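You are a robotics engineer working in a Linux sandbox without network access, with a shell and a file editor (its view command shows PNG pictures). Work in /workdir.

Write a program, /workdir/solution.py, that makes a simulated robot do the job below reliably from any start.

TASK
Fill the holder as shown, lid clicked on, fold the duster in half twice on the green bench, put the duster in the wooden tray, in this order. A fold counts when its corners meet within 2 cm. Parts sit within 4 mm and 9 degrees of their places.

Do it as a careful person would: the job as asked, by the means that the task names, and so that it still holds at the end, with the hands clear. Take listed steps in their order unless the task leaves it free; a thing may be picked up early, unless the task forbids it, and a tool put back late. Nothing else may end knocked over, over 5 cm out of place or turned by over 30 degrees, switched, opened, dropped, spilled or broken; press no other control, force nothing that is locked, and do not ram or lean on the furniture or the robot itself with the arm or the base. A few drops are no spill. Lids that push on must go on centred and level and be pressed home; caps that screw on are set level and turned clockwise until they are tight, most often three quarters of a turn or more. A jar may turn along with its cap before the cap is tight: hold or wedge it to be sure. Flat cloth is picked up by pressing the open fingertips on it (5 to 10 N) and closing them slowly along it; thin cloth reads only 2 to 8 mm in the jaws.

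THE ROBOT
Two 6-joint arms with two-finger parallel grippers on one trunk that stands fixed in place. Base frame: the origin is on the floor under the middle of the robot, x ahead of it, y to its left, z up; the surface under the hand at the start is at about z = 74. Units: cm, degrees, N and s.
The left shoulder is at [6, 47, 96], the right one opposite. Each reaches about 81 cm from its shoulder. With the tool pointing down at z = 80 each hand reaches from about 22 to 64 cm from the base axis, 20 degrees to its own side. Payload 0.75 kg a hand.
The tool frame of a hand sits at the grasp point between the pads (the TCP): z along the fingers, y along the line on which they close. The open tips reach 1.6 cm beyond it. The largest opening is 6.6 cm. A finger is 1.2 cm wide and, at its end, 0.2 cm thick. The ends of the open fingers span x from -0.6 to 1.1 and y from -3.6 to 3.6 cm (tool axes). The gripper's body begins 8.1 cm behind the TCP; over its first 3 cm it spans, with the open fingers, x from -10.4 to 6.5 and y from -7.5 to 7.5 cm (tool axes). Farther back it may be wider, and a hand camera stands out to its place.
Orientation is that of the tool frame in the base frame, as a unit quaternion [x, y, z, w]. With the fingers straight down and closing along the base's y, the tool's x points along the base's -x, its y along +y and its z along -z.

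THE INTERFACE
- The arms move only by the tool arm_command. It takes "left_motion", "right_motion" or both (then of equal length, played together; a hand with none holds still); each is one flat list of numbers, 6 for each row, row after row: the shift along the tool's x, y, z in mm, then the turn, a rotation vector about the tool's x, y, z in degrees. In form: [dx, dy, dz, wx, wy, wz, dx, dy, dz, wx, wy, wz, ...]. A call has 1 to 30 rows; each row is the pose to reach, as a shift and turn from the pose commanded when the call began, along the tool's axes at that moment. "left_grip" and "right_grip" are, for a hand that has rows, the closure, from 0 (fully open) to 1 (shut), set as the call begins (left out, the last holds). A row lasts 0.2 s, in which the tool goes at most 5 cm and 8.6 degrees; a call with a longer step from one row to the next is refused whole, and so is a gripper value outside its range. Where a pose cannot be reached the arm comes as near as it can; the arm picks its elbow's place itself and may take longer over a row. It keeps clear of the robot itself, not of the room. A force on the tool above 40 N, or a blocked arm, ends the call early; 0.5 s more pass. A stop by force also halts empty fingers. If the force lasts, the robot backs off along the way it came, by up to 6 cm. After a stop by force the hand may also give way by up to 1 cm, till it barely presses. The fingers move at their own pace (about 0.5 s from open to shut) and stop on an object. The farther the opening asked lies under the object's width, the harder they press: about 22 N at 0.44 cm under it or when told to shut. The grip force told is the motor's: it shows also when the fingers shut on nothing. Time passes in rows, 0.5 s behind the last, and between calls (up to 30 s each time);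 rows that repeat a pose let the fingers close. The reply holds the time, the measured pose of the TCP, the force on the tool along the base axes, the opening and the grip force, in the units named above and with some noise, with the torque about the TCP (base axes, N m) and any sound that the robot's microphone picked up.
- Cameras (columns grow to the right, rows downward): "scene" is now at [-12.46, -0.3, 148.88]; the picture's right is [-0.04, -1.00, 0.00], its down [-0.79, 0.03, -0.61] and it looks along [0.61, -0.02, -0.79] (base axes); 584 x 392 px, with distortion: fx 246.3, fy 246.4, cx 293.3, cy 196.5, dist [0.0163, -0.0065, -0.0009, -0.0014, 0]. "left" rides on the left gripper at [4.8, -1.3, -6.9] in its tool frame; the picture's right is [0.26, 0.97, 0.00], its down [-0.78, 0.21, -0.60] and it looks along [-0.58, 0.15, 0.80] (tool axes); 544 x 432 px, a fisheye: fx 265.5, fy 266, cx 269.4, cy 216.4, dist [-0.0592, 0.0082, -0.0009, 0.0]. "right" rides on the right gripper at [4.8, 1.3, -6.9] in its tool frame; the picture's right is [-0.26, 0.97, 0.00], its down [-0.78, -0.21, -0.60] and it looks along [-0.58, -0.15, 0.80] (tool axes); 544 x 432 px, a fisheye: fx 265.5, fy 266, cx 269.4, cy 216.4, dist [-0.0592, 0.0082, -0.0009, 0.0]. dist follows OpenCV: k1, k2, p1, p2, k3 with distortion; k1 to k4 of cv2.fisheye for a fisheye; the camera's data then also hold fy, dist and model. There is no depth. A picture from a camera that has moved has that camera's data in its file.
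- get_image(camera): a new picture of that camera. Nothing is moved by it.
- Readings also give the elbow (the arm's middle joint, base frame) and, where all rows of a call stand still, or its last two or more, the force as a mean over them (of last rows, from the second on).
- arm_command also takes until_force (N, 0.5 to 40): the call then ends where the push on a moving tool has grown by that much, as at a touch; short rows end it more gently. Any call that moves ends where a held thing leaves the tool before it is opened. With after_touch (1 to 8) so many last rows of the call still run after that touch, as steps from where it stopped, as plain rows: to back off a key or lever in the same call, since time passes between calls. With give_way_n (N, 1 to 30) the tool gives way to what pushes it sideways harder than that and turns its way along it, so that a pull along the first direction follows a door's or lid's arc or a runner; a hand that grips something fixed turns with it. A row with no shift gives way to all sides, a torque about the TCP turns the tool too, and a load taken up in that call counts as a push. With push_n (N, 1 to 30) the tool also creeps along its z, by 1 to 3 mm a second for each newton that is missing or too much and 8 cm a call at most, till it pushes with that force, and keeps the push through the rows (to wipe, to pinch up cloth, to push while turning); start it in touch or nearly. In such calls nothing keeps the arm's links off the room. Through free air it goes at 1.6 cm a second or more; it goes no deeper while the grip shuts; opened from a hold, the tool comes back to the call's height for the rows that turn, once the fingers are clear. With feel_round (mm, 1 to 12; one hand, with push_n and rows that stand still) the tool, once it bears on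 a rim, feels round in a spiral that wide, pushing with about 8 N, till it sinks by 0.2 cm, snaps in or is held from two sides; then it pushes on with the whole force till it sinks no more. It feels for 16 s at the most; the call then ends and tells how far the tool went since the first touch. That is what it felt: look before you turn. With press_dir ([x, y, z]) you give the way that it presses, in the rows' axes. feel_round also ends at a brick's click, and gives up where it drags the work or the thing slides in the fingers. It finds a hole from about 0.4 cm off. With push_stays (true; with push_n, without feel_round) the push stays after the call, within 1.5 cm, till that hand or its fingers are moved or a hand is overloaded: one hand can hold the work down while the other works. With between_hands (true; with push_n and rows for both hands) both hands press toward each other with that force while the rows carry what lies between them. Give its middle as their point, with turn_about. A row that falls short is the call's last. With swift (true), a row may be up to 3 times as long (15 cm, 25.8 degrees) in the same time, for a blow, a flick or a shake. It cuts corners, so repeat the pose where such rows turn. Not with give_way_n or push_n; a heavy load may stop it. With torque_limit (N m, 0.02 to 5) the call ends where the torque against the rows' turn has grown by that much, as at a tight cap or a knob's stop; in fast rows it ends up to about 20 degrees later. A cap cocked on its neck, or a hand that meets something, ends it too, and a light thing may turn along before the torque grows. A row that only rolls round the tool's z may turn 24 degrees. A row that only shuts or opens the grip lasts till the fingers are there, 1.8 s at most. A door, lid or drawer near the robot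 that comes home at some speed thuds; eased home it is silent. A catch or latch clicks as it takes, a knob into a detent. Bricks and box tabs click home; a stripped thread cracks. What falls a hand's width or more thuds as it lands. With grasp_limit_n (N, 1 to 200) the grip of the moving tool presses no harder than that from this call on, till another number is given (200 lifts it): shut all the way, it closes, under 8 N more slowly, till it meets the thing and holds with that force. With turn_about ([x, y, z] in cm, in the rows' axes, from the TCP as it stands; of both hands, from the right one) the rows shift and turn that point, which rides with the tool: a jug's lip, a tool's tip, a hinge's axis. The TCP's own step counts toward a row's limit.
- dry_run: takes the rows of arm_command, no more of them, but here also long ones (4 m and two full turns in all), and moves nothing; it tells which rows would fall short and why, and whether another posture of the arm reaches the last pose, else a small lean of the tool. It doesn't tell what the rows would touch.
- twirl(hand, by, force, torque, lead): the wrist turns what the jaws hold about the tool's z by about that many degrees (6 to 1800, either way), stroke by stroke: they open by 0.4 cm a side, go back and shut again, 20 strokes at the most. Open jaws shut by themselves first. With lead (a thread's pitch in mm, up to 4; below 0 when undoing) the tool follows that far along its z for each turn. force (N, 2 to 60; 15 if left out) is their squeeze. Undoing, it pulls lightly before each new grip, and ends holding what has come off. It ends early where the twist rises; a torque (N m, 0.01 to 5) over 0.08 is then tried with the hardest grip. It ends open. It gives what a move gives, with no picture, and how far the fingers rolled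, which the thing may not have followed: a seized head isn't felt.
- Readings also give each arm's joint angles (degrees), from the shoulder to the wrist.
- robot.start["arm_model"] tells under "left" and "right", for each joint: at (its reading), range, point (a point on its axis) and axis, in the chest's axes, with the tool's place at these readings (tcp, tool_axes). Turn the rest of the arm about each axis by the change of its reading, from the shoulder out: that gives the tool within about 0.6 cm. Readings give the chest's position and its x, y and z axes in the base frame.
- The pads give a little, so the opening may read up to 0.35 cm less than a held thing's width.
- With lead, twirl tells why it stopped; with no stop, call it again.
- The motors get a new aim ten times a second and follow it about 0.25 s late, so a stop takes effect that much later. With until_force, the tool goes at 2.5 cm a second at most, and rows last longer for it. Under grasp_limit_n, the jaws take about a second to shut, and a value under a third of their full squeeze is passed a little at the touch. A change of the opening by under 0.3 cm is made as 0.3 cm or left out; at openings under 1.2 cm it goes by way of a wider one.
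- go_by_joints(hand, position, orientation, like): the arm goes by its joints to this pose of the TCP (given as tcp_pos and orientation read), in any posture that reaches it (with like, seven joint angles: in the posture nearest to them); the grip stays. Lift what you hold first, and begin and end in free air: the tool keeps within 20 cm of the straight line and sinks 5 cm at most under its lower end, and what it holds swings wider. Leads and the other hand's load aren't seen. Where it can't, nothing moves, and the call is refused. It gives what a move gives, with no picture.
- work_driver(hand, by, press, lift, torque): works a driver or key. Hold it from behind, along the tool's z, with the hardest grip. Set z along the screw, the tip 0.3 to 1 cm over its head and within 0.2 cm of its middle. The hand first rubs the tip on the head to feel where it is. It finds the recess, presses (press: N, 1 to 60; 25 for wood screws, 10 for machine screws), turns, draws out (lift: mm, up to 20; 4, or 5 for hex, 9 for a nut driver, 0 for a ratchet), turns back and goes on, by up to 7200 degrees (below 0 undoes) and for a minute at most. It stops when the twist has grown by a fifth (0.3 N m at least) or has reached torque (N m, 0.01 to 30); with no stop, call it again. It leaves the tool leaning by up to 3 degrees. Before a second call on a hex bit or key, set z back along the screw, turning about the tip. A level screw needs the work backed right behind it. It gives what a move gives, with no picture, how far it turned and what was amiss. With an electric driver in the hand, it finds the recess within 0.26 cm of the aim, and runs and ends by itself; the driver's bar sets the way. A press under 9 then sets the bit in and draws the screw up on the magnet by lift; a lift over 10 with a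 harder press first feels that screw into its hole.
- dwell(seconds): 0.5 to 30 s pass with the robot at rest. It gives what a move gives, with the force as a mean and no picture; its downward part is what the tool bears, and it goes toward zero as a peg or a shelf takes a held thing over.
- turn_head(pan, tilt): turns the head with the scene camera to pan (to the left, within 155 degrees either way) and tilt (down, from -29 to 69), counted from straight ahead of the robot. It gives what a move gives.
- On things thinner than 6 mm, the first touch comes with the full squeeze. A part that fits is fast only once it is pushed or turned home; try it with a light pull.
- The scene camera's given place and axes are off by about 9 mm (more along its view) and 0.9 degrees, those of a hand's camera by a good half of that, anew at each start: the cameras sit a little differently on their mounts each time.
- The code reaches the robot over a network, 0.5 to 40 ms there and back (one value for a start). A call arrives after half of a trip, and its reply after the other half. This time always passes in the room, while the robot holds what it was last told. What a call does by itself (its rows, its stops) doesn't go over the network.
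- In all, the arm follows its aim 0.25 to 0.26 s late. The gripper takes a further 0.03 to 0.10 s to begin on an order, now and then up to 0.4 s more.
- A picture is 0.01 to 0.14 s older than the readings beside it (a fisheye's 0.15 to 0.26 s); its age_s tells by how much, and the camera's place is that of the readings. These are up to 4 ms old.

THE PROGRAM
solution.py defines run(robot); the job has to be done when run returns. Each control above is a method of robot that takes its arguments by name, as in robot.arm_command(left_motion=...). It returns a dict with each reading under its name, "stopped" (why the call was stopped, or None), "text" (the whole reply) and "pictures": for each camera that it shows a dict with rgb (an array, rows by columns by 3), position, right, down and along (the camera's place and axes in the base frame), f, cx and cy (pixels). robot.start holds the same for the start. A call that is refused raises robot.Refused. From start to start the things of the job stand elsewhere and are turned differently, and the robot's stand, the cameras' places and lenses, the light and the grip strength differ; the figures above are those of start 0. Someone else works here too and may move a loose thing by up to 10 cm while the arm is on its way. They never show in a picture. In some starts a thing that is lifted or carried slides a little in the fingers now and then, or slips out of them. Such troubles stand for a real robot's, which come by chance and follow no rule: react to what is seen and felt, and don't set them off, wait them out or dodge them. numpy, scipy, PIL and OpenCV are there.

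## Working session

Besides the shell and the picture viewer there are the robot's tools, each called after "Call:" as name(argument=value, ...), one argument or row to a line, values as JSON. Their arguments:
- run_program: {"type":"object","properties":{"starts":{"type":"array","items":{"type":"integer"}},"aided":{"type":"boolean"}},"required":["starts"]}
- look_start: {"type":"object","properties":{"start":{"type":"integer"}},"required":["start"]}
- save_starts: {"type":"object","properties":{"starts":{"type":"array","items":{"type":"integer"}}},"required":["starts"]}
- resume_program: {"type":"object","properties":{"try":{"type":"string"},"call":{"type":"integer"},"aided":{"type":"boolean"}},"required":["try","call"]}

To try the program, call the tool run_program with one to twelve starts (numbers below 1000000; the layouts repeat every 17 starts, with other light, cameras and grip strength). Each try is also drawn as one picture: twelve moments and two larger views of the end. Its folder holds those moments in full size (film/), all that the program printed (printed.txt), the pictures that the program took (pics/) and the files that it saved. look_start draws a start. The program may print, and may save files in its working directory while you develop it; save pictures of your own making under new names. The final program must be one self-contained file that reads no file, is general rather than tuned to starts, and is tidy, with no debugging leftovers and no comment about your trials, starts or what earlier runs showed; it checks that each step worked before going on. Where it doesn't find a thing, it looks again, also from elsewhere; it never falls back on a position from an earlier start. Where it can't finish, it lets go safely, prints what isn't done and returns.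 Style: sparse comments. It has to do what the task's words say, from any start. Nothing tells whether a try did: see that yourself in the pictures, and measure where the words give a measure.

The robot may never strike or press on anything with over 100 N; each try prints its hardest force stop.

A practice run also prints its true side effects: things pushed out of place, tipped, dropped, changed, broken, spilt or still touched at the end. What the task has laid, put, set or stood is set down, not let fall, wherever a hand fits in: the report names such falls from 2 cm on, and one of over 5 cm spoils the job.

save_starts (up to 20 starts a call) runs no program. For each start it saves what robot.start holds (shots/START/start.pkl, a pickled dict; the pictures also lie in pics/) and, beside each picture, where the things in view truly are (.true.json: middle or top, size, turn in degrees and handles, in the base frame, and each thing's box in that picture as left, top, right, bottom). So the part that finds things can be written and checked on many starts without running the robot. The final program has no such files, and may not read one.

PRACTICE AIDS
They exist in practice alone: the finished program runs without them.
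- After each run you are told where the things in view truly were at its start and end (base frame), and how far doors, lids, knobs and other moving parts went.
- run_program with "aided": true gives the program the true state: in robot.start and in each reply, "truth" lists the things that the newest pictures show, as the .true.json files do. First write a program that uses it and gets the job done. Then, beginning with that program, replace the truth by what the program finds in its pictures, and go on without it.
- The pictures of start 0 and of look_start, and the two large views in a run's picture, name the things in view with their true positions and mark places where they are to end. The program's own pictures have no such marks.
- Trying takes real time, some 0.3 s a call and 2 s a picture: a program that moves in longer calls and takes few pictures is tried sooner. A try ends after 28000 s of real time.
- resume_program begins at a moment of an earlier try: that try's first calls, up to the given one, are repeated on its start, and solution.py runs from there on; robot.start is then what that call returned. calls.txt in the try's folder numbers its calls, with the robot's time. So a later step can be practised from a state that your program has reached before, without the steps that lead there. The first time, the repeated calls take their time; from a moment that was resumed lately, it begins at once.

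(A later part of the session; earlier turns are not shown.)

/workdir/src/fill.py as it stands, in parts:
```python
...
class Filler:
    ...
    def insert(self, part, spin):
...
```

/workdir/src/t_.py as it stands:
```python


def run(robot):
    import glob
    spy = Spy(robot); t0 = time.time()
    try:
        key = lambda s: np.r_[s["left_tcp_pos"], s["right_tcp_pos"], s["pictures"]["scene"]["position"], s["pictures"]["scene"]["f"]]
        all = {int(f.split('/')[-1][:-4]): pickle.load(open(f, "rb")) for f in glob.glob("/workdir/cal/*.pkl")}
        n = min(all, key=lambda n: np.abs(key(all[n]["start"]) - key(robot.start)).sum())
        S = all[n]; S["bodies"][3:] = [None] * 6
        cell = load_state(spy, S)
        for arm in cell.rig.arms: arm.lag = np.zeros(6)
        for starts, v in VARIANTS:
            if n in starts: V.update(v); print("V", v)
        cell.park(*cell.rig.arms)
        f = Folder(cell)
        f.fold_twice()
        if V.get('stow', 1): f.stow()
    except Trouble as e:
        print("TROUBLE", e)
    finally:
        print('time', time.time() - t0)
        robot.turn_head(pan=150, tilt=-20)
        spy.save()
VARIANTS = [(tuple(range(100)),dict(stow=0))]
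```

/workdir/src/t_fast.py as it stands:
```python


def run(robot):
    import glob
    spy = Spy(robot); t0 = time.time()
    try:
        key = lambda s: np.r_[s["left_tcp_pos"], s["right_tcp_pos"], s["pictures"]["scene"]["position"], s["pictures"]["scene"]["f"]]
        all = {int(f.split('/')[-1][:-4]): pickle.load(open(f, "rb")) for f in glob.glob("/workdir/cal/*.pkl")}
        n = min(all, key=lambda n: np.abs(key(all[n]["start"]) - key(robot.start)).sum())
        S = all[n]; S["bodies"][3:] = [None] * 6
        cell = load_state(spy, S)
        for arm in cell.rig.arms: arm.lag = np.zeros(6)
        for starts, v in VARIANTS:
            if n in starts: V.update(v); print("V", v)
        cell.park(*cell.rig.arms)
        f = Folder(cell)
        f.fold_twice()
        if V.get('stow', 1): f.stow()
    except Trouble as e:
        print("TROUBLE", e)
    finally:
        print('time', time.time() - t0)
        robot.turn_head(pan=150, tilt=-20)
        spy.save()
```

View /workdir/runs/163_start88/film.png

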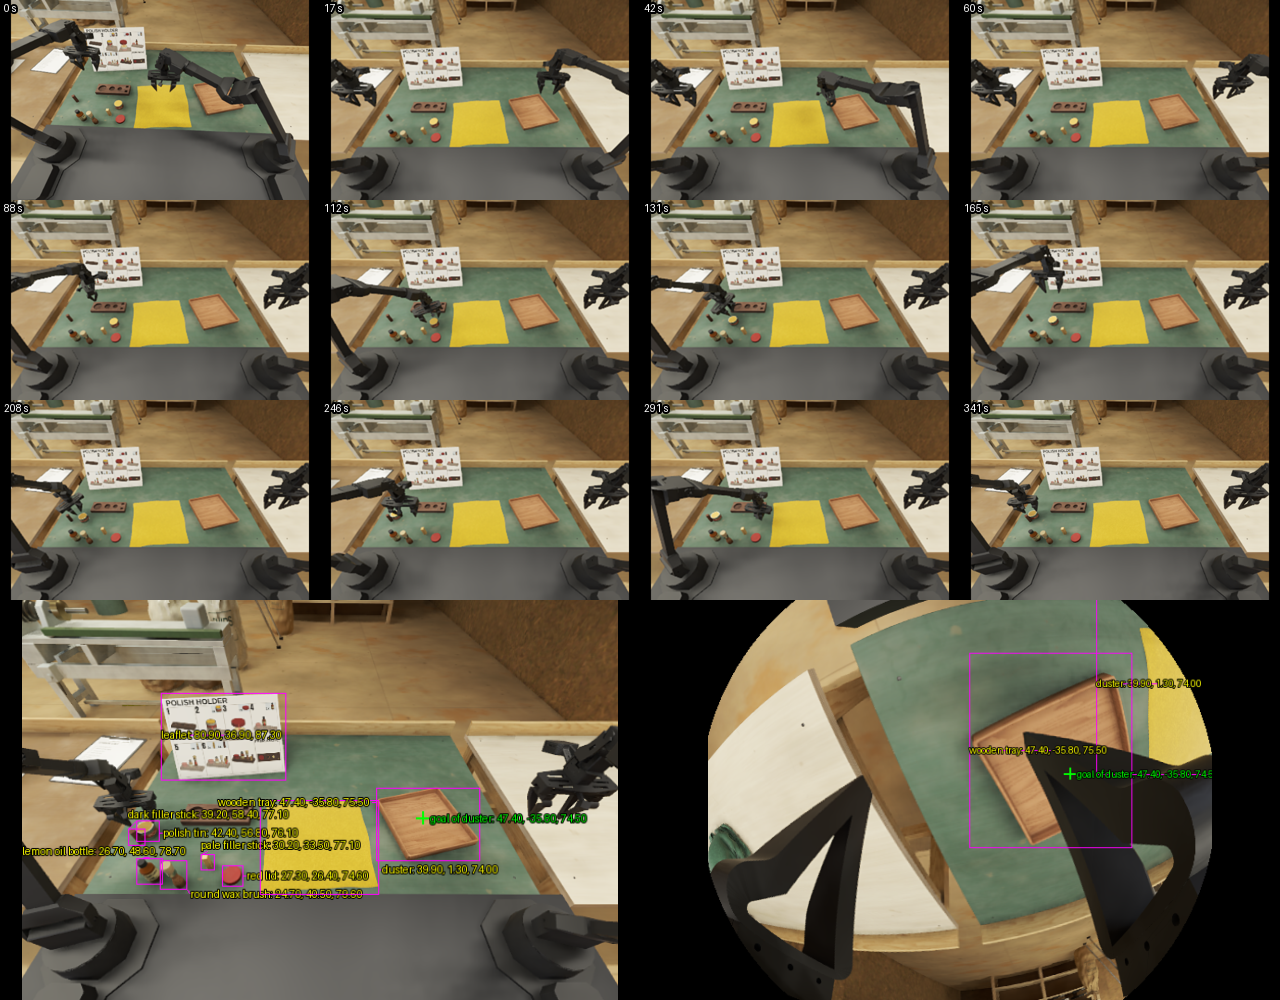

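```bash
cd /workdir; cat src/fill.py
```

```text
# ---------------------------------------------------------------- filling the holder

FLOOR = 1.0
LID_SEAT = 3.2
CONTACT = np.array([0.3, 0.0, TIP - 0.4])
# The opening that a grip on each part reads, and how high above its foot it can be gripped, best first.
GRIPS = {"tin": (5.1, [3.1, 1.4]), "lid": (5.6, [0.8, 0.4]), "bottle": (3.5, [4.8, 3.0, 1.2]), "brush": (2.15, [7.3, 3.6]),
         "pale stick": (1.5, [5.4, 3.1, 0.8]), "dark stick": (1.5, [5.4, 3.1, 0.8])}
LEANS = [0] + [sign * angle for angle in (12, 22, 30, 38, 45, 52, 60) for sign in (1, -1)]
ROLLS = [sign * angle for angle in (90, 70, 110, 55, 125, 45, 135) for sign in (1, -1)]
OVERVIEW = [(-8, 0, 26, 0, -20), (-10, 12, 22, -20, -10), (-20, 0, 20, 0, 0), (-10, -12, 22, 20, -10)]
FURTHER_OUT = [(-20, -18, 18, 0, -10), (-14, -24, 22, 60, -10), (-8, 18, 18, 30, -10), (-2, 18, 22, 30, 15)]


def opening(part, releasing=False):
    return min(OPEN, GRIPS[part.name][0] + (0.7 if releasing and part.symmetry else 1.8))


def grasp(part, pose, grip):
    """The tool's pose for a grip, given in the part's frame, on the part at pose."""
    return (pose @ grip).shifted(max(0.0, 1.05 - part.radius) * is_lying(pose) * UP)


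def backed_off(part, tool, share=1.0):
    """The tool drawn back from its grip till it is clear of the part."""
    return tool.shifted(-share * (part.height - GRIPS[part.name][1][0] + 2.5) * tool.R[:, 2])


def holding(part, pose, rise):
    """The tool pose that holds the part at rise above pose."""
    return pose.shifted(rise * UP) @ part.held.inverse()


class Filler:
    def __init__(self, cell):
        self.cell, self.rig, self.arm = cell, cell.rig, cell.rig.left
        self.tin, self.lid = cell.parts[:2]
        self.loose = list(cell.parts)
        self.views, self.placed, self.carrying, self.taken = [], None, False, self.tin

    def seat(self, part, holder, entering=False):
        """The part's place; a stick enters tipped a little, which keeps the fingers off the brush."""
        if part is self.lid:
            return holder @ self.cell.holder.pose.inverse() @ self.tin.pose.shifted(LID_SEAT * UP)
        x, y, _ = Holder.sockets[part.name]
        return holder @ Pose([x, y, FLOOR], turn([3.0 if entering and part.symmetry else 0, 0, 0]))

    # ------------------------------------------------------------ planning

    @cache
    def best_grip(self, part, pose, width, level, lean, liked):
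        """The room left and the tool in the part's frame, for the best grip at pose with this level and lean."""
        points, choices = hand_points(width), [(-9, -9, None)]
        beneath = self.tin if part is self.lid and self.tin not in self.loose and pose.p[2] > BENCH + 3 else None
        for axes in (downward(yaw, lean) for yaw in range(0, 360, 90 if part.symmetry else 10)):
            grip = Pose(level * UP - axes @ CONTACT, axes)
            tool = grasp(part, pose, grip)
            clear = backed_off(part, tool)
            if abs(tool.R[2, 1]) > (0.25 if part.symmetry else 0.09) or tool.R[2, 2] > -0.3:
                continue
            if all(self.arm.posture(step, easy=True) is not None for step in (tool, tool.shifted(4 * UP), clear.at_height(HEADROOM))):
                way = [tool, tool.shifted(3.5 * UP)] + line(tool, clear, 1.3) + line(clear, clear.at_height(HEADROOM), 2.0)
                room = min(self.cell.clearance(way, points, part, beneath), 4 * (tool(points)[:, 2].min() - BENCH) + 0.3)
                choices.append((min(room, 1.2) - abs(wrap(heading(tool.R[:, 1]) - 90 - liked)) / 300, room, grip))
        return max(choices, key=lambda choice: choice[0])[1:]

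    def plan(self, part, start, goal):
        """The grip and the part's spin at the goal, leaning no more than need be."""
        levels = GRIPS[part.name][1]
        best, choice = 0.1, None
        for lean, level in itertools.product(ROLLS, levels) if is_lying(goal) else itertools.product(LEANS, levels[:1]):
            room, taking = self.best_grip(part, start, opening(part), level, lean, 40)
            if room > best:
                spare, leaving = self.best_grip(part, goal, opening(part, True), level, lean, heading(self.cell.holder.pose.R[:, 1]))
                if min(room, spare + 0.4) > best:
                    best, choice = min(room, spare + 0.4), (taking, Pose(R=leaving.R @ taking.R.T))
                    print("  plan", level, lean, spare, room, heading(-(start.R @ taking.R)[:, 0]), heading(-leaving.R[:, 0]))
            if best > 0.55:
                break
        return choice

    def free_spots(self, part):
        """Places on the bare bench, well inside the arm's reach, the roomiest first."""
        spots = lattice((26, 60), self.cell.holder.pose.p[1] + np.array([-20, 23]), [BENCH], 2.0)
        spots = spots[np.abs(np.linalg.norm((spots - self.arm.shoulder)[:, :2], axis=1) - 43) < 9]
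        around = spots[:, None] + 5 * ring(12)[0]
        green = np.max([sample(view.likeness("green"), view.project(around)) for view in self.views], 0).mean(1)
        room = np.min([body.depth_outside(body.pose.inverse()(spots + UP)) for body in self.cell.bodies(part)], 0)
        merit = np.minimum(room, 14) - 30 * (1 - green)
        for _ in range(3):
            if merit.max() > 3:
                spot = spots[merit.argmax()]
                merit[np.linalg.norm(spots - spot, axis=1) < 8] = 0
                yield spot

    def staging(self, part, seat=None):
        """A pose on the bench that the part can be brought to, and on to its seat from, and the plan to bring it there."""
        spots = list(self.free_spots(part))
        goals = [Pose(spot) for spot in spots]
        if is_lying(part.pose):
            # A lid on its back is stood on its edge, past the tipping point.
            tilt = 70 if part is self.lid else 90
            goals += [lying(part, spot, heading(self.arm.shoulder - spot) + yaw, tilt) for yaw in (0, 45, -45, 90, -90) for spot in spots]
        for goal in goals:
            plan = self.plan(part, part.pose, goal)
            onward = [Pose(spot) for spot in spots] if is_lying(goal) else [seat]
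            if plan and (not seat or part is self.lid and is_lying(goal) or any(self.plan(part, goal, pose) for pose in onward)):
                return goal, plan

    # ------------------------------------------------------------ seeing

    def find_parts(self, views):
        """Finds the loose parts in the views, and in more from further out if one is in doubt."""
        for stations in ([], FURTHER_OUT):
            self.views, self.placed, sure = views + self.overview(stations), None, True
            for view in self.views:
                view.discount(self.cell.holder)
            for part in self.loose:
                part.pose = None
            for part in self.loose:
                if part is self.loose[0] and self.sits(part, self.views):
                    self.placed = part
                if part.pose is None:
                    sure &= self.cell.locate(part, self.views)
                if part is self.lid and part.pose and shows_rim(part, self.views):
                    self.placed, part.pose = None, part.pose @ lying(part, 0, 0, 180)
            if sure:
                return

    def overview(self, stations=OVERVIEW):
        if self.arm.width < OPEN - 0.3:
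            self.rig.grip(self.arm, OPEN)
        return [self.cell.vantage(self.arm, self.cell.holder.pose.p + row[:3], *row[3:]) for row in stations]

    def holder_in(self, view):
        """Where the holder is as this view has it."""
        cell, known = self.cell, self.cell.holder.pose
        fit = Fit(cell.holder, [view], known, [0.3] * 6, (6, 4, 2.5, 2), cell.bodies(cell.holder, cell.leaflet),
                  known.inverse()(view.pose.p))
        return fit.pose if fit.support > 0.5 else known

    def measure(self, part):
        """Takes a picture, and from it how the part lies in the fingers if that has changed."""
        view = self.cell.look(self.arm)
        known, grip = view.tool @ part.held, part.held.inverse()(CONTACT)
        support = Fit(part, [view], known, [1e-3] * 6, (2,)).support
        if support < 0.75 * part.support:
            spread = [0.3] * 3 + [5] * 3
            fit = best_fit(Fit(part, [view], known, spread, reaches, pivot=grip) for reaches in ((8, 5, 3, 2, 2), (4, 3, 2, 2)))
            print("    refit", support, fit.support, fit.expected)
            if fit.support > max(support + 0.15, 0.5) or part.support > 1:
                part.held, part.support = view.tool.inverse() @ fit.pose, fit.support
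        part.pose = view.tool @ part.held
        print("  measure %.2f" % support, "held", part.held.p, (part.pose.R[:2, 2] * 57.3), DEV(self, part))
        return view

    def sits(self, part, views):
        """Whether the views show the part in its place; where they show it at its socket, that is taken as its pose."""
        cell = self.cell
        seat = self.seat(part, self.holder_in(views[0]) if len(views) == 1 else cell.holder.pose)
        spread = [0.3, 0.3, 0.5, 3, 3, 4 if part.symmetry else 0.01]
        others = cell.bodies(part, cell.leaflet)
        fit = best_fit(Fit(part, views, seat, spread, reaches, others) for reaches in ((8, 5, 3, 2, 2), (3, 2, 2)))
        score = appearance(part, fit.pose.R, fit.pose.p[None], views, [other for other in others if other in cell.parts[2:]])[0][0]
        miss = fit.pose.p - seat.p
        print("  seated", part.name, fit.support, score, miss, fit.pose.R[:2, 2] * 57.3, DEV(self, part))
        if fit.support < 0.55 or score < -0.3:
            return False
        home = np.abs(miss).max() < 0.6 and fit.pose.R[2, 2] > 0.99
        part.pose = self.seat(part, cell.holder.pose).shifted(np.clip(miss, -0.12, 0.12) * (1, 1, 0)) if home else fit.pose
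        return home

    # ------------------------------------------------------------ handling

    def check_hold(self, part, reply=None):
        part.last_seen = (self.arm.pose @ part.held).p
        if abs(self.arm.width - GRIPS[part.name][0]) > 0.35 or reply and reply["stopped"]:
            raise Setback(f"the {part.name} is not held as it should be")

    def let_go(self, part):
        arm, self.carrying = self.arm, False
        self.rig.grip(arm, max(opening(part, True), min(arm.width + 0.7, OPEN)))
        for goal in (backed_off(part, arm.pose), arm.pose.shifted(6 * UP + 2 * unit(arm.shoulder - arm.pose.p))):
            if arm.posture(goal, arm.q) is not None:
                return self.rig.go(arm, goal, step=1.5)

    def pick(self, part, grip, wary):
        cell, arm, rig = self.cell, self.arm, self.rig
        self.taken = part
        rig.grip(arm, opening(part))
        cell.travel(arm, backed_off(part, grasp(part, part.pose, grip)).at_height(HEADROOM))
        for share in (0.85, 0.0, 0.0):
            view = cell.look(arm)
            view.discount(cell.holder)
            others = [other for other in self.loose if other is not part and other.pose]
            part.pose = cell.refine(part, [view], part.pose)[1]
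            if part.pose is None or wary and cell.missing(others, view):
                raise Setback("the parts no longer stand where they stood")
            goal = backed_off(part, grasp(part, part.pose, grip), share)
            if rig.go(arm, goal, within=0.15, step=1.5, until_force=12)["stopped"]:
                raise Setback(f"the hand met something on its way to the {part.name}")
        rig.grip(arm, 0, grasp_limit_n=20)
        part.held, part.support = arm.pose.inverse() @ part.pose, np.inf
        print("  width", arm.width, "held", part.held.p)
        self.check_hold(part)
        self.carrying, rig.heard = True, ""
        self.check_hold(part, rig.go(arm, arm.pose.shifted(1.5 * UP), step=1.0))
        self.measure(part)

    def lower(self, part, pose):
        """Lowers the part toward pose till it touches, and tells how far above it that is."""
        # The lid is only laid on here; it is pressed home with the fingertips.
        rise = 0.2 if part is self.lid and pose.p[2] > BENCH + 3 else -0.4
        self.rig.go(self.arm, holding(part, pose, rise), step=0.15, until_force=6)
        self.check_hold(part)
        return (self.arm.pose @ part.held).p[2] - pose.p[2]

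    def set_down(self, part, pose):
        self.check_hold(part, self.cell.carry(self.arm, holding(part, pose, 2.0), part))
        self.measure(part)
        self.check_hold(part, self.rig.go(self.arm, holding(part, pose, 1.0), within=0.2))
        self.lower(part, pose)
        self.let_go(part)

    def free_hand(self, part):
        """Sets down what the hand still holds, on the bare bench if there is a way to it, and draws back."""
        arm = self.arm
        if self.carrying and arm.width > 0.5:
            held = arm.pose @ part.held
            for spot in self.free_spots(part):
                with suppress(Setback):
                    return self.set_down(part, held.shifted(spot - held.p + (held.p[2] - held(part.solid())[:, 2].min()) * UP))
            with suppress(NoWay):
                self.rig.go(arm, arm.pose.at_height(BENCH + TIP), step=0.5, until_force=6)
        self.let_go(part)

    def insert(self, part, spin):
        cell, arm, rig = self.cell, self.arm, self.rig
        depth = self.tin.height - LID_SEAT if part is self.lid else Holder.height - FLOOR

        def see_seat():
            return self.seat(part, self.holder_in(self.measure(part)), True) @ spin

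        self.check_hold(part, cell.carry(arm, holding(part, self.seat(part, cell.holder.pose, True) @ spin, depth + 2.0), part))
        for _ in range(4):
            seat = see_seat()
            for tries in range(8):
                self.check_hold(part, rig.go(arm, holding(part, seat, depth + 0.45)))
                seat = see_seat()
                miss = part.pose.p - seat.p
                print("    off", miss)
                if np.hypot(*miss[:2]) < 0.1 + 0.015 * tries and miss[2] < depth + 0.75:
                    break
            if self.lower(part, seat) > 0.45:
                rig.push(arm, 6, 5, feel_round=4)
                print("  felt", (arm.pose @ part.held).p - seat.p, arm.force)
            if see_seat().p[2] + 0.45 > part.pose.p[2]:
                return self.let_go(part)
            rig.go(arm, arm.pose.shifted(1.2 * UP))
        raise Setback(f"the {part.name} does not go in")

    def press_lid(self):
        """Presses on the lid's middle with the shut fingers till it clicks."""
        arm, rig = self.arm, self.rig
        grip = (self.plan(self.lid, self.lid.pose, self.lid.pose) or [None])[0] if arm.pose.p[2] > HEADROOM else None
        R = self.lid.pose.R @ grip.R if grip else arm.pose.R
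        touch = Pose(self.lid.pose.p + self.lid.height * UP - R @ (CONTACT[0], 0, TIP), R)
        if grip:
            self.cell.travel(arm, touch.shifted(3.0 * UP))
        rig.grip(arm, 0)
        rig.go(arm, touch.shifted(1.2 * UP), within=0.2)
        rig.go(arm, touch.shifted(-0.6 * UP), step=0.15, until_force=6)
        for force in (14, 22, 30):
            clicked = "snap" in rig.heard
            rig.push(arm, force, 10)
            print("  pushed", force, arm.force, arm.pose.p - touch.p, DEV(self, self.lid))
            if clicked:
                break
        rig.go(arm, touch.shifted(3.0 * UP), step=1.0)
        if "snap" not in rig.heard:
            raise Setback("the lid has not clicked on")

    def rearrange(self, part, seat, wary):
        """Sets the part down where it can be taken better, or else clears away one that stands in the hand's way."""
        middle = part.pose(part.height / 2 * UP)
        near = [other for other in self.loose if other.pose and np.linalg.norm(other.pose.p - middle) < 15]
        for other in sorted(near, key=lambda other: (other is not part, np.linalg.norm(other.pose.p - middle))):
            staged = self.staging(other, seat if other is part else None)
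            if staged:
                goal, (grip, spin) = staged
                print("  staging", other.name, goal.p, goal.R[:, 2])
                self.pick(other, grip, wary)
                return self.set_down(other, goal @ spin)

    def bring(self, part, wary):
        if part.pose is None:
            raise Setback(f"the {part.name} is not to be seen")
        seat = self.seat(part, self.cell.holder.pose, True)
        plan = None if is_lying(part.pose) else self.plan(part, part.pose, seat)
        if not plan:
            self.rearrange(part, seat, wary)
            raise Setback(f"the {part.name} is not placed so that the hand can take it")
        self.pick(part, plan[0], wary)
        self.insert(part, plan[1])
        if not self.sits(part, [self.cell.look(self.arm)]):
            raise Setback(f"the {part.name} is not in its place")

    def install(self, part):
        for setbacks in range(10):
            print(part.name, "#", self.cell.robot.n)
            try:
                # A lid that lies on the tin but won't click is laid on anew at every other try.
                if self.placed is not part or part is self.lid and setbacks and not setbacks % 2:
                    self.bring(part, not setbacks)
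                return self.press_lid() if part is self.lid else None
            except Setback as setback:
                print("  SETBACK", setback, "#", self.cell.robot.n, self.arm.width)
                self.free_hand(self.taken)
                if setbacks == 9:
                    raise
                part.pose = None
                self.find_parts(self.overview())

    def strays(self, views):
        """The parts that have left their sockets again."""
        for part in self.cell.parts[1:]:
            seat = part.pose
            if not self.sits(part, views):
                if self.cell.locate(part, views) and (is_lying(part.pose) or part.pose.p[2] < BENCH + 0.5):
                    yield part
                else:
                    part.pose = seat

    def fill(self, views):
        for _ in range(2):
            self.find_parts(views)
            while self.loose:
                self.install(self.loose[0])
                self.loose.pop(0)
            views = self.overview()
            self.loose = list(self.strays(views))
            if not self.loose:
                return
        raise Trouble(f"the {self.loose[0].name} does not stay in its place")
```

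```bash
cd /workdir; cat src/cell.py | head -260; for s in 80 82 86 87; do ls runs/163_start$s/pics/*scene.png | tail -7 | tr '\n' ' '; echo; done
```

```text
# ---------------------------------------------------------------- the bench and what stands on it

HEADROOM = 89.5


def lattice(xs, ys, zs, spacing=1.1):
    axes = [np.linspace(low, high, 1 + int(np.ceil((high - low) / spacing))) for low, high in (xs, ys)]
    return np.array(np.meshgrid(*axes, zs)).reshape(3, -1).T


def hand_points(width):
    """Points over the gripper, its camera and the wrist, in the tool frame."""
    levels = [row[2] for row in FINGER][::-1]
    xs, ys = (np.array([row[i] for row in FINGER])[::-1] for i in (0, 1))
    finger = np.array([[x, y + width / 2, z] for z in np.arange(TIP, -6.6, -0.68)
                       for x in np.linspace(*(np.interp(z, levels, column) for column in xs.T), 4)
                       for y in (np.interp(z, levels, column) for column in ys.T)])
    rail, lens = lattice((-1.8, 1.9), (-7.7, 7.7), [-7.1, -9.9]), lattice((4, 6.5), (-3, 3), [-6.6])
    bracket, box = lattice((-3.6, -2.5), (-2.6, 2.6), [-8.1]), lattice((-10.8, -5), (-2.7, 2.7), [-9.3])
    return np.vstack([finger, finger * (1, -1, 1), rail, lens, bracket, box, lattice((-11.5, 4), (-3, 3), [-12, -18], 3)])


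def off_trunk(points):
    return np.maximum(points[:, 0] - 18, points[:, 2] - 83.5).min()


def lying(part, spot, yaw, tilt=90):
    """The part over spot, tipped with its top toward yaw."""
    R = turn([0, 0, yaw]) @ turn([0, tilt, 0])
    middle = part.radius * abs(R[2, 0]) + part.height / 2 * abs(R[2, 2])
    return Pose(spot + middle * UP - part.height / 2 * R[:, 2], R)


def is_lying(pose):
    return pose.R[2, 2] < 0.7


class Cell:
    """What the robot knows of the bench, and the moves that keep clear of it."""

    def __init__(self, robot):
        self.robot = robot
        self.rig = Rig(robot)
        self.holder, self.tray, self.leaflet = Holder(), Tray(), Leaflet()
        self.parts = make_parts()
        self.survey = None

    def bodies(self, *without):
        return [body for body in (self.holder, self.tray, self.leaflet, *self.parts)
                if body.pose is not None and body not in without]

    def clutter(self):
        return self.bodies(self.holder, self.tray, self.leaflet)

    def look(self, arm=None):
        camera = arm.side if arm else "scene"
        view = View(self.robot.get_image(camera=camera)["pictures"][camera], arm)
        if self.survey and not arm:
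            view.pose = self.survey.head_pose(view)
        return view

    def clearance(self, poses, points, *without):
        spots = np.concatenate([pose(points) for pose in poses])
        gaps = [body.depth_outside(body.pose.inverse()(spots)).min() for body in self.bodies(*without)]
        return min([off_trunk(spots)] + gaps)

    def leg(self, arm, q, goal, points, load, floor):
        """A joint path from q up, across and down, at the lowest height over floor that clears everything."""
        start = arm.forward(q + arm.offsets)
        for height in np.arange(max(floor, min(start.p[2], goal.p[2])), 108, 1.0):
            up, over = (pose.at_height(max(height, pose.p[2])) for pose in (start, goal))
            first, last = arm.posture(up, q) if height > start.p[2] else q, arm.posture(over)
            if first is None or last is None:
                continue
            poses = [arm.forward(first + (last - first) * s + arm.offsets) for s in np.linspace(0, 1, 33)]
            far, spin = 32 * np.max([a.gap(b) for a, b in zip(poses, poses[1:])], 0)
            n = int(np.ceil(max(far / 3.5, spin / 6.5, np.abs(last - first).max() / 6, 1)))
            low = min(pose(points)[:, 2].min() for pose in poses)
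            if low > max(BENCH + 1.2, floor - 3.5) and self.clearance(poses, points, load) > 1.3:
                rise = arm.joint_path(line(start, up), q) if height > start.p[2] + 0.3 else []
                fall = arm.joint_path(line(over, goal), last) if height > goal.p[2] + 0.3 else []
                return rise + [first + (last - first) * i / n for i in range(n + 1)] + fall

    def route(self, arm, goal, load, floor):
        """The direct way to goal, else one by a place nearer to the shoulder, where the arm can rise higher."""
        points = hand_points(arm.width)
        if load:
            points = np.r_[points, load.held(load.solid())]
        path = self.leg(arm, arm.q, goal, points, load, floor)
        for end, yaw in [(end, yaw) for yaw in (0, 35, -35, 70, -70) for end in (goal, arm.pose)]:
            if path:
                return path
            via = end.shifted(11 * turn([0, 0, yaw]) @ unit((arm.shoulder - end.p) * (1, 1, 0)))
            if arm.posture(via) is not None and self.clearance(line(via.at_height(100), via, 1.5), points, load) > 1.3:
                first = self.leg(arm, arm.q, via, points, load, floor)
                second = first and self.leg(arm, first[-1], goal, points, load, floor)
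                path = second and first + second
        raise NoWay(f"the {arm.side} hand has no clear way to {goal.p.round(1)}")

    def travel(self, arm, goal, load=None, floor=HEADROOM, **options):
        return self.rig.play({arm: self.route(arm, goal, load, floor)}, **options)

    def carry(self, arm, goal, load):
        """Takes the load to goal slowly and low, round the other things rather than over them."""
        points, last = np.r_[hand_points(arm.width), load.held(load.solid())], arm.posture(goal)
        shares, ways = np.linspace(0, 1, 21), []
        for bulge in (0, 5, -5, 10, -10, 15, -15) if last is not None else ():
            aside = bulge * unit(np.cross(UP, goal.p - arm.pose.p))
            poses = [arm.forward(arm.q + (last - arm.q) * s + arm.offsets).shifted(np.sin(np.pi * s) * aside) for s in shares]
            heights = np.array([self.lowest(pose, points, load) for pose in poses])
            heights = maximum_filter1d(np.maximum(heights, np.r_[arm.pose.p[2], 0 * shares[2:], goal.p[2]]), 3)
            places = np.array([pose.p for pose in poses])
            astray = np.maximum(0, 28 - places[:, 0]) + np.maximum(0, places[:, 1] - self.holder.pose.p[1] - 24)
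            ways.append(((heights + 3 * astray).mean() + 0.08 * abs(bulge), [pose.at_height(z) for pose, z in zip(poses, heights)]))
        for _, way in sorted(ways, key=lambda pair: pair[0])[:3]:
            with suppress(NoWay):
                print("  carry", [round(c, 1) for c, _ in ways], (np.array([pose.p[2] for pose in way[::2]]) - arm.pose.p[2] + 1.5).round())
                return self.rig.follow(arm, way + [goal], step=1.6)
        return self.rig.play({arm: self.route(arm, goal, load, 0)})

    def lowest(self, pose, points, load):
        """The least height at which the tool and its load are clear of everything."""
        z = pose.p[2] + BENCH + 1.5 - pose(points)[:, 2].min()
        while z < 105 and self.clearance([pose.at_height(z)], points, load) < 1.5:
            z += 1.0
        return z

    def vantage(self, arm, spot, yaw=0.0, lean=0.0):
        """Moves to the nearest free pose to the one given, and takes a picture there."""
        back = unit((arm.shoulder - spot) * (1, 1, 0))
        for retreat in (0, 2, -2, 4, -4, 6, -6, 9, -9, 12, 16, 20):
            pose = Pose(spot + retreat * back, downward(yaw, lean))
            if arm.spans([pose], 1.5) and arm.posture(pose) is not None and self.clearance([pose], hand_points(OPEN)) > 2.5:
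                with suppress(NoWay):
                    self.travel(arm, pose)
                    break
        return self.look(arm)

    def park(self, *arms):
        for arm in arms:
            self.travel(arm, Pose([30, 1.1 * arm.shoulder[1], 102], downward()))

    # ------------------------------------------------------------ first looks

    def find_fixture(self, body, view, xs, ys, yaws):
        others = self.bodies(body)
        score, pose = search(body, [view], xs, ys, [turn([0, 0, yaw]) for yaw in yaws], others=others)
        pose = search_near(body, [view], pose, 1.5, 0.5, range(-6, 7, 2), others)[1]
        fits = [Fit(body, [view], pose, [2, 2, 1.5, 1, 1, 5], reaches) for reaches in ((8, 6, 4, 3, 2, 1.5), (4, 3, 2, 1.5))]
        fit = max(fits, key=lambda fit: fit.support)
        print(body.name, round(score, 2), round(fit.support, 2), fit.pose.p)
        if score > 0.1 and fit.support > 0.5:
            body.pose = standing(*view.on_plane(fit.pose.p, BENCH)[:2], heading(fit.pose.R[:, 0]))

    def review_tray(self, view):
        """Looks for the tray anew if the view doesn't show it where it stood."""
        tray, offsets = self.tray, np.arange(-12, 13, 1.5)
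        support = Fit(tray, [view], tray.pose, [0.4] * 6, (3, 2, 1.5)).support
        print("  tray", support)
        if support < 0.45:
            self.find_fixture(tray, view, tray.pose.p[0] + offsets, tray.pose.p[1] + offsets, range(-45, 45, 9))

    def take_stock(self):
        rig = self.rig
        unsure = [arm for arm in rig.arms if not find_eye(View(self.robot.start["pictures"][arm.side], arm))]
        self.park(*rig.arms)
        for arm in unsure:
            find_eye(self.look(arm))
        self.survey = Survey(rig.arms)
        for pan, tilt in ((0, 48), (15, 42), (-15, 55)):
            rig.call("turn_head", pan=pan, tilt=tilt)
            view = self.look()
            if self.holder.pose is None:
                self.find_fixture(self.holder, view, np.arange(30, 76), np.arange(-5, 66), range(-40, 41, 10))
            if self.tray.pose is None:
                self.find_fixture(self.tray, view, np.arange(28, 76, 1.5), np.arange(-72, 10, 1.5), range(-45, 45, 9))
            if self.leaflet.pose is None:
                self.find_fixture(self.leaflet, view, np.arange(45, 105, 1.5), np.arange(-10, 70, 2), range(-36, 37, 6))
            for landmark in self.bodies(self.leaflet):
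                self.survey.sight(view, landmark)
            if self.holder.pose and self.tray.pose:
                return view
        raise Trouble("the holder or the tray is not to be seen")

    def calibrate(self, arm, own, other):
        """Learns the arm's errors from looks at its own landmark and at the other arm's."""
        views, seen = [], 0
        for landmark, stations in (own, other):
            for x, y, z, yaw, lean in stations:
                views.append(self.vantage(arm, landmark.pose.p + (x, y, z), yaw, lean))
                if self.survey.sight(views[-1], landmark, rough=seen < 3):
                    seen += 1
                    self.survey.solve()
            if seen < 3:
                raise Trouble(f"the {arm.side} hand's camera can't make out the {landmark.name}")
        print(arm.side, seen, arm.offsets, self.survey.sizes.round(1))
        for view in views:
            view.refresh()
        return views

    # ------------------------------------------------------------ loose parts

    def refine(self, part, views, guess, rough=False, tilt=0.4):
        """How well the views bear out the part near guess, and its pose there (None if they don't)."""
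        others = self.bodies(part, self.leaflet)
        fallen = is_lying(guess)
        spread = [0.5, 0.5, 0.17 + tilt / 14, tilt, tilt, 4 if fallen or part.symmetry else 0.01]
        yaws = (-8, -4, 0, 4, 8) if fallen and rough else (0,)
        score, pose = search_near(part, views, guess, 0.6, 0.15, yaws, [o for o in others if o in self.parts])
        yaws = range(-45, 45, 15) if part.symmetry and rough and not fallen else (0,)
        starts = [guess] + [spun(part, pose, yaw) for yaw in yaws]
        reaches = (8, 6, 5, 3, 2, 2) if tilt > 10 else (5, 3, 2, 2)
        fit = best_fit(Fit(part, views, start, spread, reaches, others, part.height / 2 * UP) for start in starts)
        print("  refine", part.name, score, fit.support, fit.expected, fit.pose.p, fit.pose.R[:, 2] if fallen or tilt > 1 else heading(fit.pose.R[:, 0]))
        borne_out = score > 0 and fit.support > 0.4 and score + fit.support > 0.8 or score > -0.2 and fit.support > 0.6 and not rough
        return (score + fit.support, fit.pose) if borne_out else (0, None)

    def sightings(self, part, views):
        """Merits and poses of what could be the part: standing, tipped on something, or fallen over."""
        holder = self.holder
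        x, y, _ = holder.pose.p
        spots = lattice((max(20, x - 40), x + 20), (y - 38, y + 34), [BENCH], 0.7)
        spots[holder.depth_outside(holder.pose.inverse()(spots + UP)) < 0, 2] += holder.height
        others = self.bodies(holder, self.leaflet)
        for other in others:
            spots = spots[other.depth_outside(other.pose.inverse()(spots + 0.6 * UP)) > 0.6 * part.radius]
        scores = appearance(part, np.eye(3), spots, views)[0]
        likeliest = Pose(spots[scores.argmax()])
        for _ in range(3):
            spot = spots[scores.argmax()]
            scores[np.linalg.norm(spots - spot, axis=1) < 4] = -1
            yield self.refine(part, views, Pose(spot), True)
        yield self.refine(part, views, likeliest.shifted(0.5 * UP), True, 15)
        bare = np.mean([sample(view.ground * view.free, view.project(spots + part.radius * UP)) for view in views], 0)
        guesses = []
        for yaw, tilt in [(yaw, 90) for yaw in range(0, 360, 12)] + [(0, 180)] * (part.name == "tin"):
            pose = lying(part, 0, yaw, tilt)
            feet = spots[bare < 0.5] + pose.p
            scores = appearance(part, pose.R, feet, views, others)[0]
            guesses.append((-scores.max(), Pose(feet[scores.argmax()], pose.R)))
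        for _, guess in sorted(guesses, key=lambda pair: pair[0])[:3] if part.height > part.radius else ():
            yield self.refine(part, views, guess, True, 6)

    def locate(self, part, views):
        """Looks for the part on the bench and on the holder, and tells whether it is sure of it."""
        best, found, part.pose = 0, None, None
        for merit, pose in self.sightings(part, views):
            if merit > best:
                best, found = merit, pose
            if best > 1.25:
                break
        if found and part.symmetry and is_lying(found) and part.last_seen is not None:
            # A stick's ends look alike; its foot is the one nearer to where it stood.
            found = min(found, spun(part, found, 180), key=lambda pose: np.linalg.norm(pose.p - part.last_seen))
        if found:
            part.pose, part.last_seen = found, found.p
        return best > 1.1

runs/163_start80/pics/252_scene.png runs/163_start80/pics/261_scene.png runs/163_start80/pics/286_scene.png runs/163_start80/pics/297_scene.png runs/163_start80/pics/330_scene.png runs/163_start80/pics/336_scene.png runs/163_start80/pics/353_scene.png 
runs/163_start82/pics/282_scene.png runs/163_start82/pics/290_scene.png runs/163_start82/pics/323_scene.png runs/163_start82/pics/334_scene.png runs/163_start82/pics/362_scene.png runs/163_start82/pics/368_scene.png runs/163_start82/pics/388_scene.png 
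runs/163_start86/pics/264_scene.png runs/163_start86/pics/273_scene.png runs/163_start86/pics/310_scene.png runs/163_start86/pics/321_scene.png runs/163_start86/pics/357_scene.png runs/163_start86/pics/363_scene.png runs/163_start86/pics/381_scene.png 
runs/163_start87/pics/286_scene.png runs/163_start87/pics/294_scene.png runs/163_start87/pics/330_scene.png runs/163_start87/pics/341_scene.png runs/163_start87/pics/373_scene.png runs/163_start87/pics/379_scene.png runs/163_start87/pics/394_scene.png 
```

```bash
cd /workdir; cat > m1.py <<'E'
import glob, cv2, numpy as np
rows=[]
for s in (80,82,86,87):
    d=f'runs/163_start{s}/pics/'
    sc=sorted(glob.glob(d+'*_scene.png')); rt=sorted(glob.glob(d+'*_right.png'))
    ims=[]
    for f in (sc[-3],sc[-1]):
        im=cv2.imread(f); hsv=cv2.cvtColor(im,cv2.COLOR_BGR2HSV)
        m=((hsv[...,0]>20)&(hsv[...,0]<34)&(hsv[...,1]>150)&(hsv[...,2]>140)).astype(np.uint8)
        n,l,st,c=cv2.connectedComponentsWithStats(m); k=1+st[1:,4].argmax(); x,y=c[k].astype(int)
        crop=cv2.getRectSubPix(im,(90,80),(float(x),float(y)))
        ims.append(cv2.resize(crop,(405,360),interpolation=cv2.INTER_CUBIC))
    ims.insert(1,cv2.resize(cv2.imread(rt[-1]),(453,360)))
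    r=np.hstack(ims); cv2.putText(r,str(s),(5,20),0,0.7,(0,0,255),2); rows.append(r)
cv2.imwrite('pics/a.png',np.vstack(rows))
E
python m1.py
```

```text
(no output)
```

View /workdir/pics/a.png

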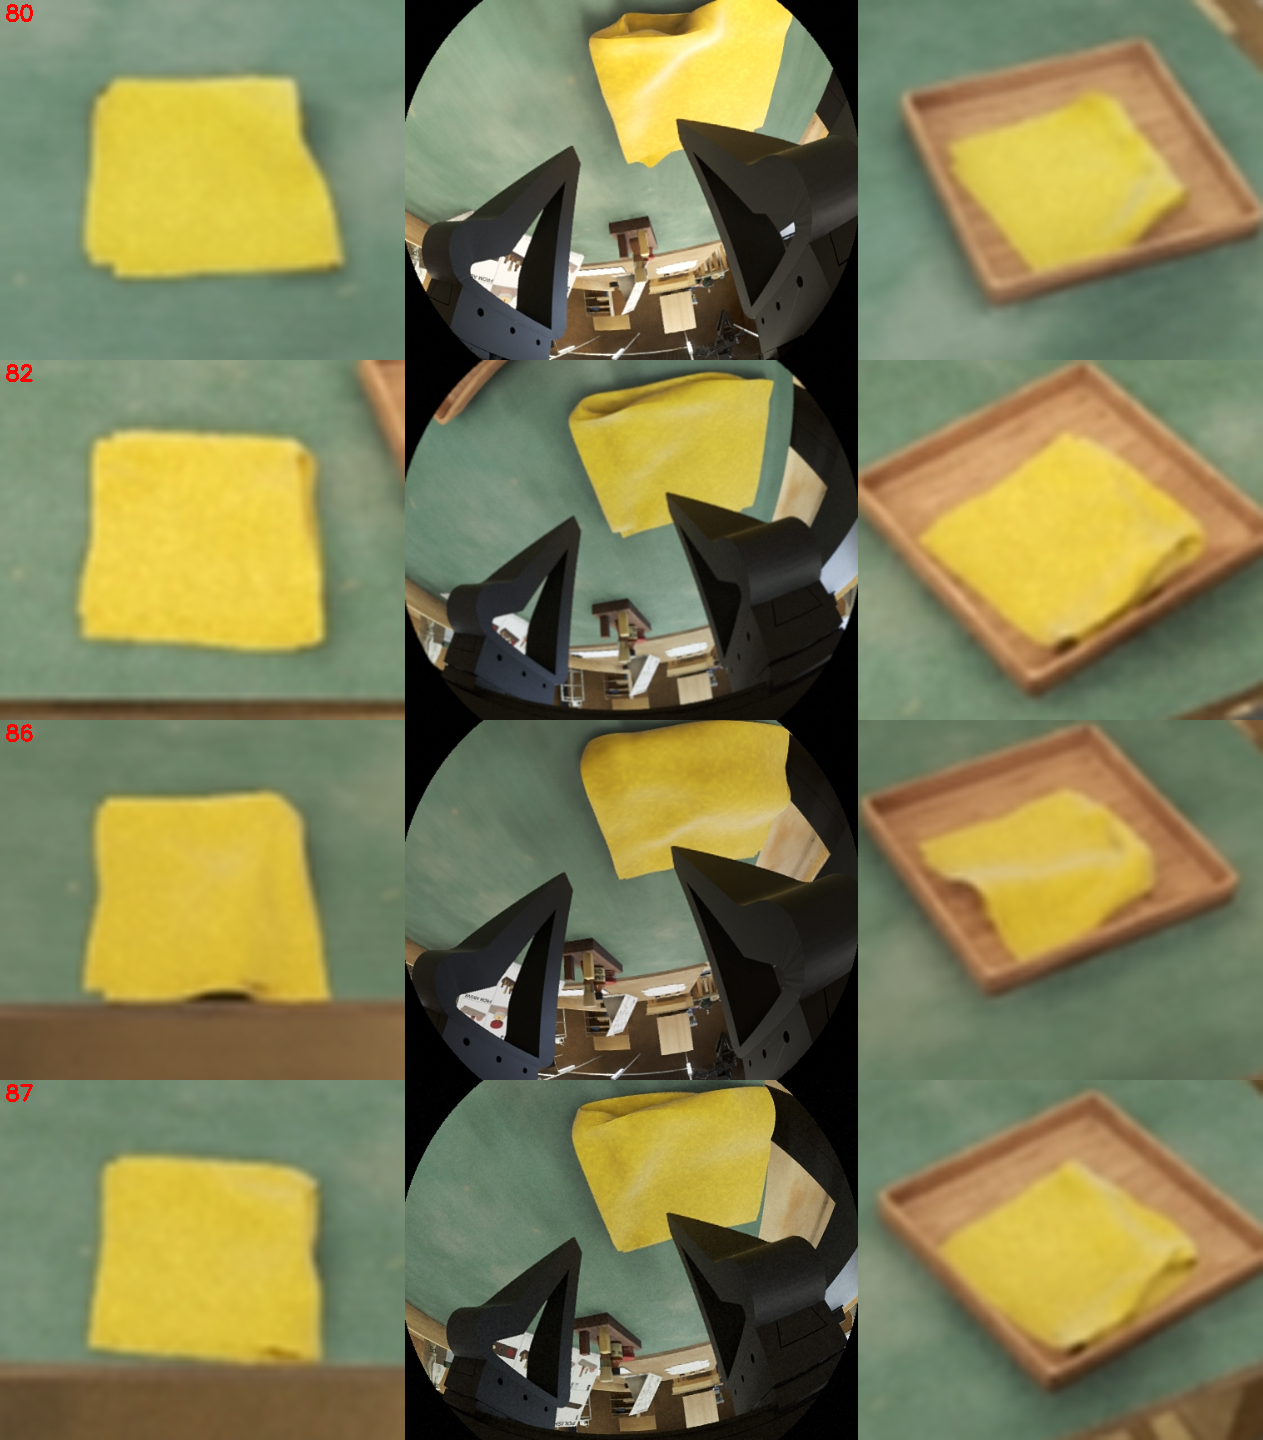

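```bash
cd /workdir; cat /sys/fs/cgroup/memory.events /sys/fs/cgroup/memory.peak /sys/fs/cgroup/memory.max 2>&1; cat /sys/fs/cgroup/memory/memory.oom_control /sys/fs/cgroup/memory/memory.max_usage_in_bytes 2>&1; dmesg 2>&1 | tail -5; free -m; grep -n "cache" src/*.py | head -20; sed -n '/^class View/,/^def /p' src/vision.py | head -120
```

```text
cat: /sys/fs/cgroup/memory.events: No such file or directory
cat: /sys/fs/cgroup/memory.peak: No such file or directory
cat: /sys/fs/cgroup/memory.max: No such file or directory
oom_kill_disable 0
under_oom 0
oom_kill 0
4011294720
bash: line 744: dmesg: command not found
               total        used        free      shared  buff/cache   available
Mem:            3984         405        3456          13         377        3579
Swap:              0           0           0
src/core.py:4:from functools import cache
src/fill.py:52:    @cache
src/fill_129.py:52:    @cache
class View:
    """One picture, with its lens, its colours and the pixels that the hand leaves free."""

    def __init__(self, picture, arm=None):
        self.lens = picture
        self.told = self.pose = camera_pose(picture)
        self.arm = arm
        rgb = np.ascontiguousarray(picture["rgb"], np.uint8)
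        lab = cv2.cvtColor(rgb.astype(np.float32) / 255, cv2.COLOR_RGB2LAB)
        self.lab = cv2.GaussianBlur(lab * np.float32([1.5, 1.5, 1.5]), (0, 0), 0.6)
        logs = np.log(cv2.GaussianBlur(rgb.astype(np.float32), (0, 0), 0.7) + 12)
        self.tones = np.dstack([logs[..., 0] - logs[..., 1], logs[..., 1] - logs[..., 2], logs[..., 1]])
        self.maps = {}
        self.lit = np.ones(rgb.shape[:2], np.uint8)
        if arm:
            self.width, self.q = arm.width, arm.q
            rows, columns = np.indices(self.lit.shape)
            radius = np.hypot(columns - picture["cx"], rows - picture["cy"])
            rim = np.percentile(radius[rgb.max(2) > 45], 99.5)
            self.lit = (radius < rim).astype(np.uint8)
        self.free = self.lit
        self.refresh()
        self.tones -= self.bench_tone()
        self.ground, self.murky = self.likeness("green"), 0

    def refresh(self):
        if not self.arm:
            return
        self.tool = self.arm.forward(self.q + self.arm.offsets)
        self.pose = self.tool @ self.arm.eye
        hidden = np.zeros_like(self.lit)
        for side in (-1, 1):
            rings = [np.array([[x, side * (y + self.width / 2), z] for x in xs for y in ys]) for xs, ys, z in FINGER]
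            for a, b in zip(rings, rings[1:]):
                for s in np.arange(4) / 4:
                    piece = np.r_[a + s * (b - a), a + (s + 0.25) * (b - a)]
                    cv2.fillConvexPoly(hidden, cv2.convexHull(self.project(self.tool(piece)).astype(np.int32)), 1)
        self.free = self.lit & (1 - cv2.dilate(hidden, np.ones((7, 7), np.uint8)))

    def bench_tone(self):
        spots = np.mgrid[25:95:0.7, -65:65:0.7, BENCH:BENCH + 1].reshape(3, -1).T
        pixels = self.project(spots)
        tones = sample(self.tones, pixels[self.sees(pixels)])
        if len(tones) < 50:
            tones = self.tones[self.free > 0]
        unlike = tones[:, 0] + np.maximum(0, np.abs(tones[:, 1] - 0.17) - 0.15) + np.maximum(0, 4.2 - tones[:, 2])
        tone = np.median(tones[unlike <= np.percentile(unlike, 12)], 0)
        for _ in range(4):
            near = (np.abs(tones - tone) < (0.07, 0.07, 0.5)).all(1)
            tone = np.median(tones[near], 0) if near.any() else tone
        return tone

    def discount(self, holder):
        """Lets the holder's top count as bare ground, and leaves its dark sides and sockets out of the reckoning."""
        edges = holder.edges[:, :3]
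        top = silhouette(self, holder.pose(edges))
        for x, y, r in holder.sockets.values():
            top &= 1 - silhouette(self, holder.pose((r + 0.3) * ring(16)[0] + (x, y, holder.height)))
        if (top & self.free).sum() > 200:
            unlike = (self.tones - np.median(self.tones[top & self.free > 0], 0)) / np.float32([0.08, 0.1, 0.35])
            self.ground = np.where(top, np.exp(-(unlike ** 2).sum(2)), self.likeness("green"))
            self.murky = silhouette(self, holder.pose(np.r_[edges, edges * (1.05, 1.02, 0)])) & (1 - top)

    def project(self, points):
        x, y, z = np.moveaxis((points - self.pose.p) @ self.pose.R, -1, 0)
        k = self.lens["dist"]
        if self.lens["model"] == "fisheye":
            radius = np.hypot(x, y) + 1e-9
            angle = np.minimum(np.arctan2(radius, z), 1.8)
            a2 = angle * angle
            gain = angle * (1 + a2 * (k[0] + a2 * (k[1] + a2 * (k[2] + a2 * k[3])))) / radius
            x, y = x * gain, y * gain
        else:
            z = np.maximum(z, 0.5 * np.hypot(x, y))
            x, y = x / z, y / z
            r2 = x * x + y * y
            gain = 1 + r2 * (k[0] + r2 * k[1])
            x, y = (x * gain + 2 * k[2] * x * y + k[3] * (r2 + 2 * x * x),
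                    y * gain + 2 * k[3] * x * y + k[2] * (r2 + 2 * y * y))
        return np.stack([x * self.lens["f"] + self.lens["cx"], y * self.lens["fy"] + self.lens["cy"]], -1)

    def on_plane(self, points, z):
        """Where the lines of sight through the points meet the level z."""
        rays = points - self.pose.p
        return self.pose.p + rays * (z - self.pose.p[2]) / rays[..., 2:]

    def sees(self, pixels):
        return sample(self.free, pixels, cv2.INTER_NEAREST) > 0

    def likeness(self, colours):
        """How well each pixel fits one of the colours named, from 0 to 1."""
        if colours not in self.maps:
            fits = []
            for name in colours.split():
                low, high = np.float32(COLOURS[name]).T
                beyond = np.maximum(0, np.maximum(low - self.tones, self.tones - high)) / np.float32([0.045, 0.05, 0.15])
                fits.append(np.exp(-(beyond ** 2).sum(2)))
            self.maps[colours] = np.max(fits, 0)
        return self.maps[colours]


# ---------------------------------------------------------------- shapes

class Body:
    """A rigid thing. Its surface is given as points, its edges as points with the face beside them."""

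    symmetry = halo = last_seen = None
    channels = (1.0, 1.0, 1.0)

    def __init__(self, name):
        self.name = name
        self.pose = None
        self.skin_rows, self.edge_rows, self.colours = [], [], []

    def colour_index(self, colours):
        if colours not in self.colours:
            self.colours.append(colours)
        return self.colours.index(colours)

    def add_skin(self, points, normals, colours):
```

```bash
cd /workdir; sed -n '/^class Rig/,$p' src/core.py; cat mk.sh mf.sh; sed -n '/^def t_all/,/^def /p' src/dev.py;  sed -n '/^def t_fast/,/^def /p' src/dev.py
```

```text
class Rig:
    def __init__(self, robot):
        self.robot = robot
        self.left, self.right = Arm(robot.start, "left"), Arm(robot.start, "right")
        self.arms = (self.left, self.right)
        self.heard = ""

    def call(self, control, **arguments):
        try:
            reply = getattr(self.robot, control)(**arguments)
        except self.robot.Refused as refusal:
            raise Trouble(f"{control} was refused: {refusal}")
        for arm in self.arms:
            arm.read(reply)
        self.heard += str(reply.get("heard") or "")
        return reply

    def play(self, paths, settle=True, pressing=False, **options):
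        """Runs joint paths of equal length; pressing keeps what the arms fell short as their lag."""
        count = len(next(iter(paths.values())))
        for first in range(0, count, 26):
            final = first + 26 >= count
            motions = {arm.side + "_motion": arm.rows(path[first:first + 26], settle and final)
                       for arm, path in paths.items()}
            before = {arm: arm.q for arm in paths}
            reply = self.call("arm_command", **motions, **options)
            for arm, path in paths.items():
                if reply["stopped"]:
                    arm.lag = np.clip(arm.q - before[arm], -DEAD_BAND, DEAD_BAND)
                elif pressing or not (settle and final):
                    arm.lag = arm.aim - arm.q
                else:
                    arm.lag = np.clip(0.4 * (arm.aim - arm.q), -0.2, 0.2)
            if reply["stopped"]:
                break
        return reply

    def aim(self, arm, aims):
        """Gives the motors these angles as they are, to press with."""
        reply = self.call("arm_command", **{arm.side + "_motion": arm.aiming(aims)})
        arm.lag = np.zeros(6) if reply["stopped"] else arm.aim - arm.q
        return reply

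    def follow(self, arm, poses, step=3.0, **options):
        path, last = [], arm.pose
        for pose in poses:
            path += line(last, pose, step)
            last = pose
        return self.play({arm: arm.joint_path(path)}, **options)

    def together(self, goals, step=1.5, **options):
        """Moves the hands through their lists of poses in step with each other."""
        paths = {arm: [arm.pose] for arm in goals}
        for poses in zip(*goals.values()):
            n = max(len(line(path[-1], pose, step)) for path, pose in zip(paths.values(), poses))
            for path, pose in zip(paths.values(), poses):
                path += [path[-1].toward(pose, (i + 1) / n) for i in range(n)]
        return self.play({arm: arm.joint_path(path[1:]) for arm, path in paths.items()}, **options)

    def go(self, arm, *poses, within=None, **options):
        before = arm.force
        reply = self.follow(arm, poses, **options)
        for _ in range(4 if within else 0):
            far, spin = arm.pose.gap(poses[-1])
            if reply["stopped"] or far + spin / 8 < within or np.linalg.norm(arm.force - before) > 8:
                break
            reply = self.follow(arm, poses[-1:])
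        return reply

    def grip(self, arms, width, **options):
        for arm in [arms] if isinstance(arms, Arm) else arms:
            options.update({arm.side + "_motion": [0.0] * 6, arm.side + "_grip": float(np.clip(1 - width / OPEN, 0, 1))})
        return self.call("arm_command", **options)

    def push(self, arm, force, rows, **options):
        """Bears straight down with that force while the rows stand still."""
        down = [float(v) for v in -UP @ arm.pose.R]
        reply = self.call("arm_command", **{arm.side + "_motion": [0.0] * 6 * rows}, push_n=force, press_dir=down, **options)
        arm.lag = np.zeros(6)
        return reply
cd /workdir/src; cat core.py vision.py survey.py cell.py fill.py cloth.py fold.py main.py dev.py $1.py > ../solution.py; cd ..; python -c "import solution"
cd /workdir; (cat src/t_fast.py; [ -n "$2" ] && cat src/$2.py; echo "VARIANTS = $1") > src/t_.py; sh mk.sh t_
```

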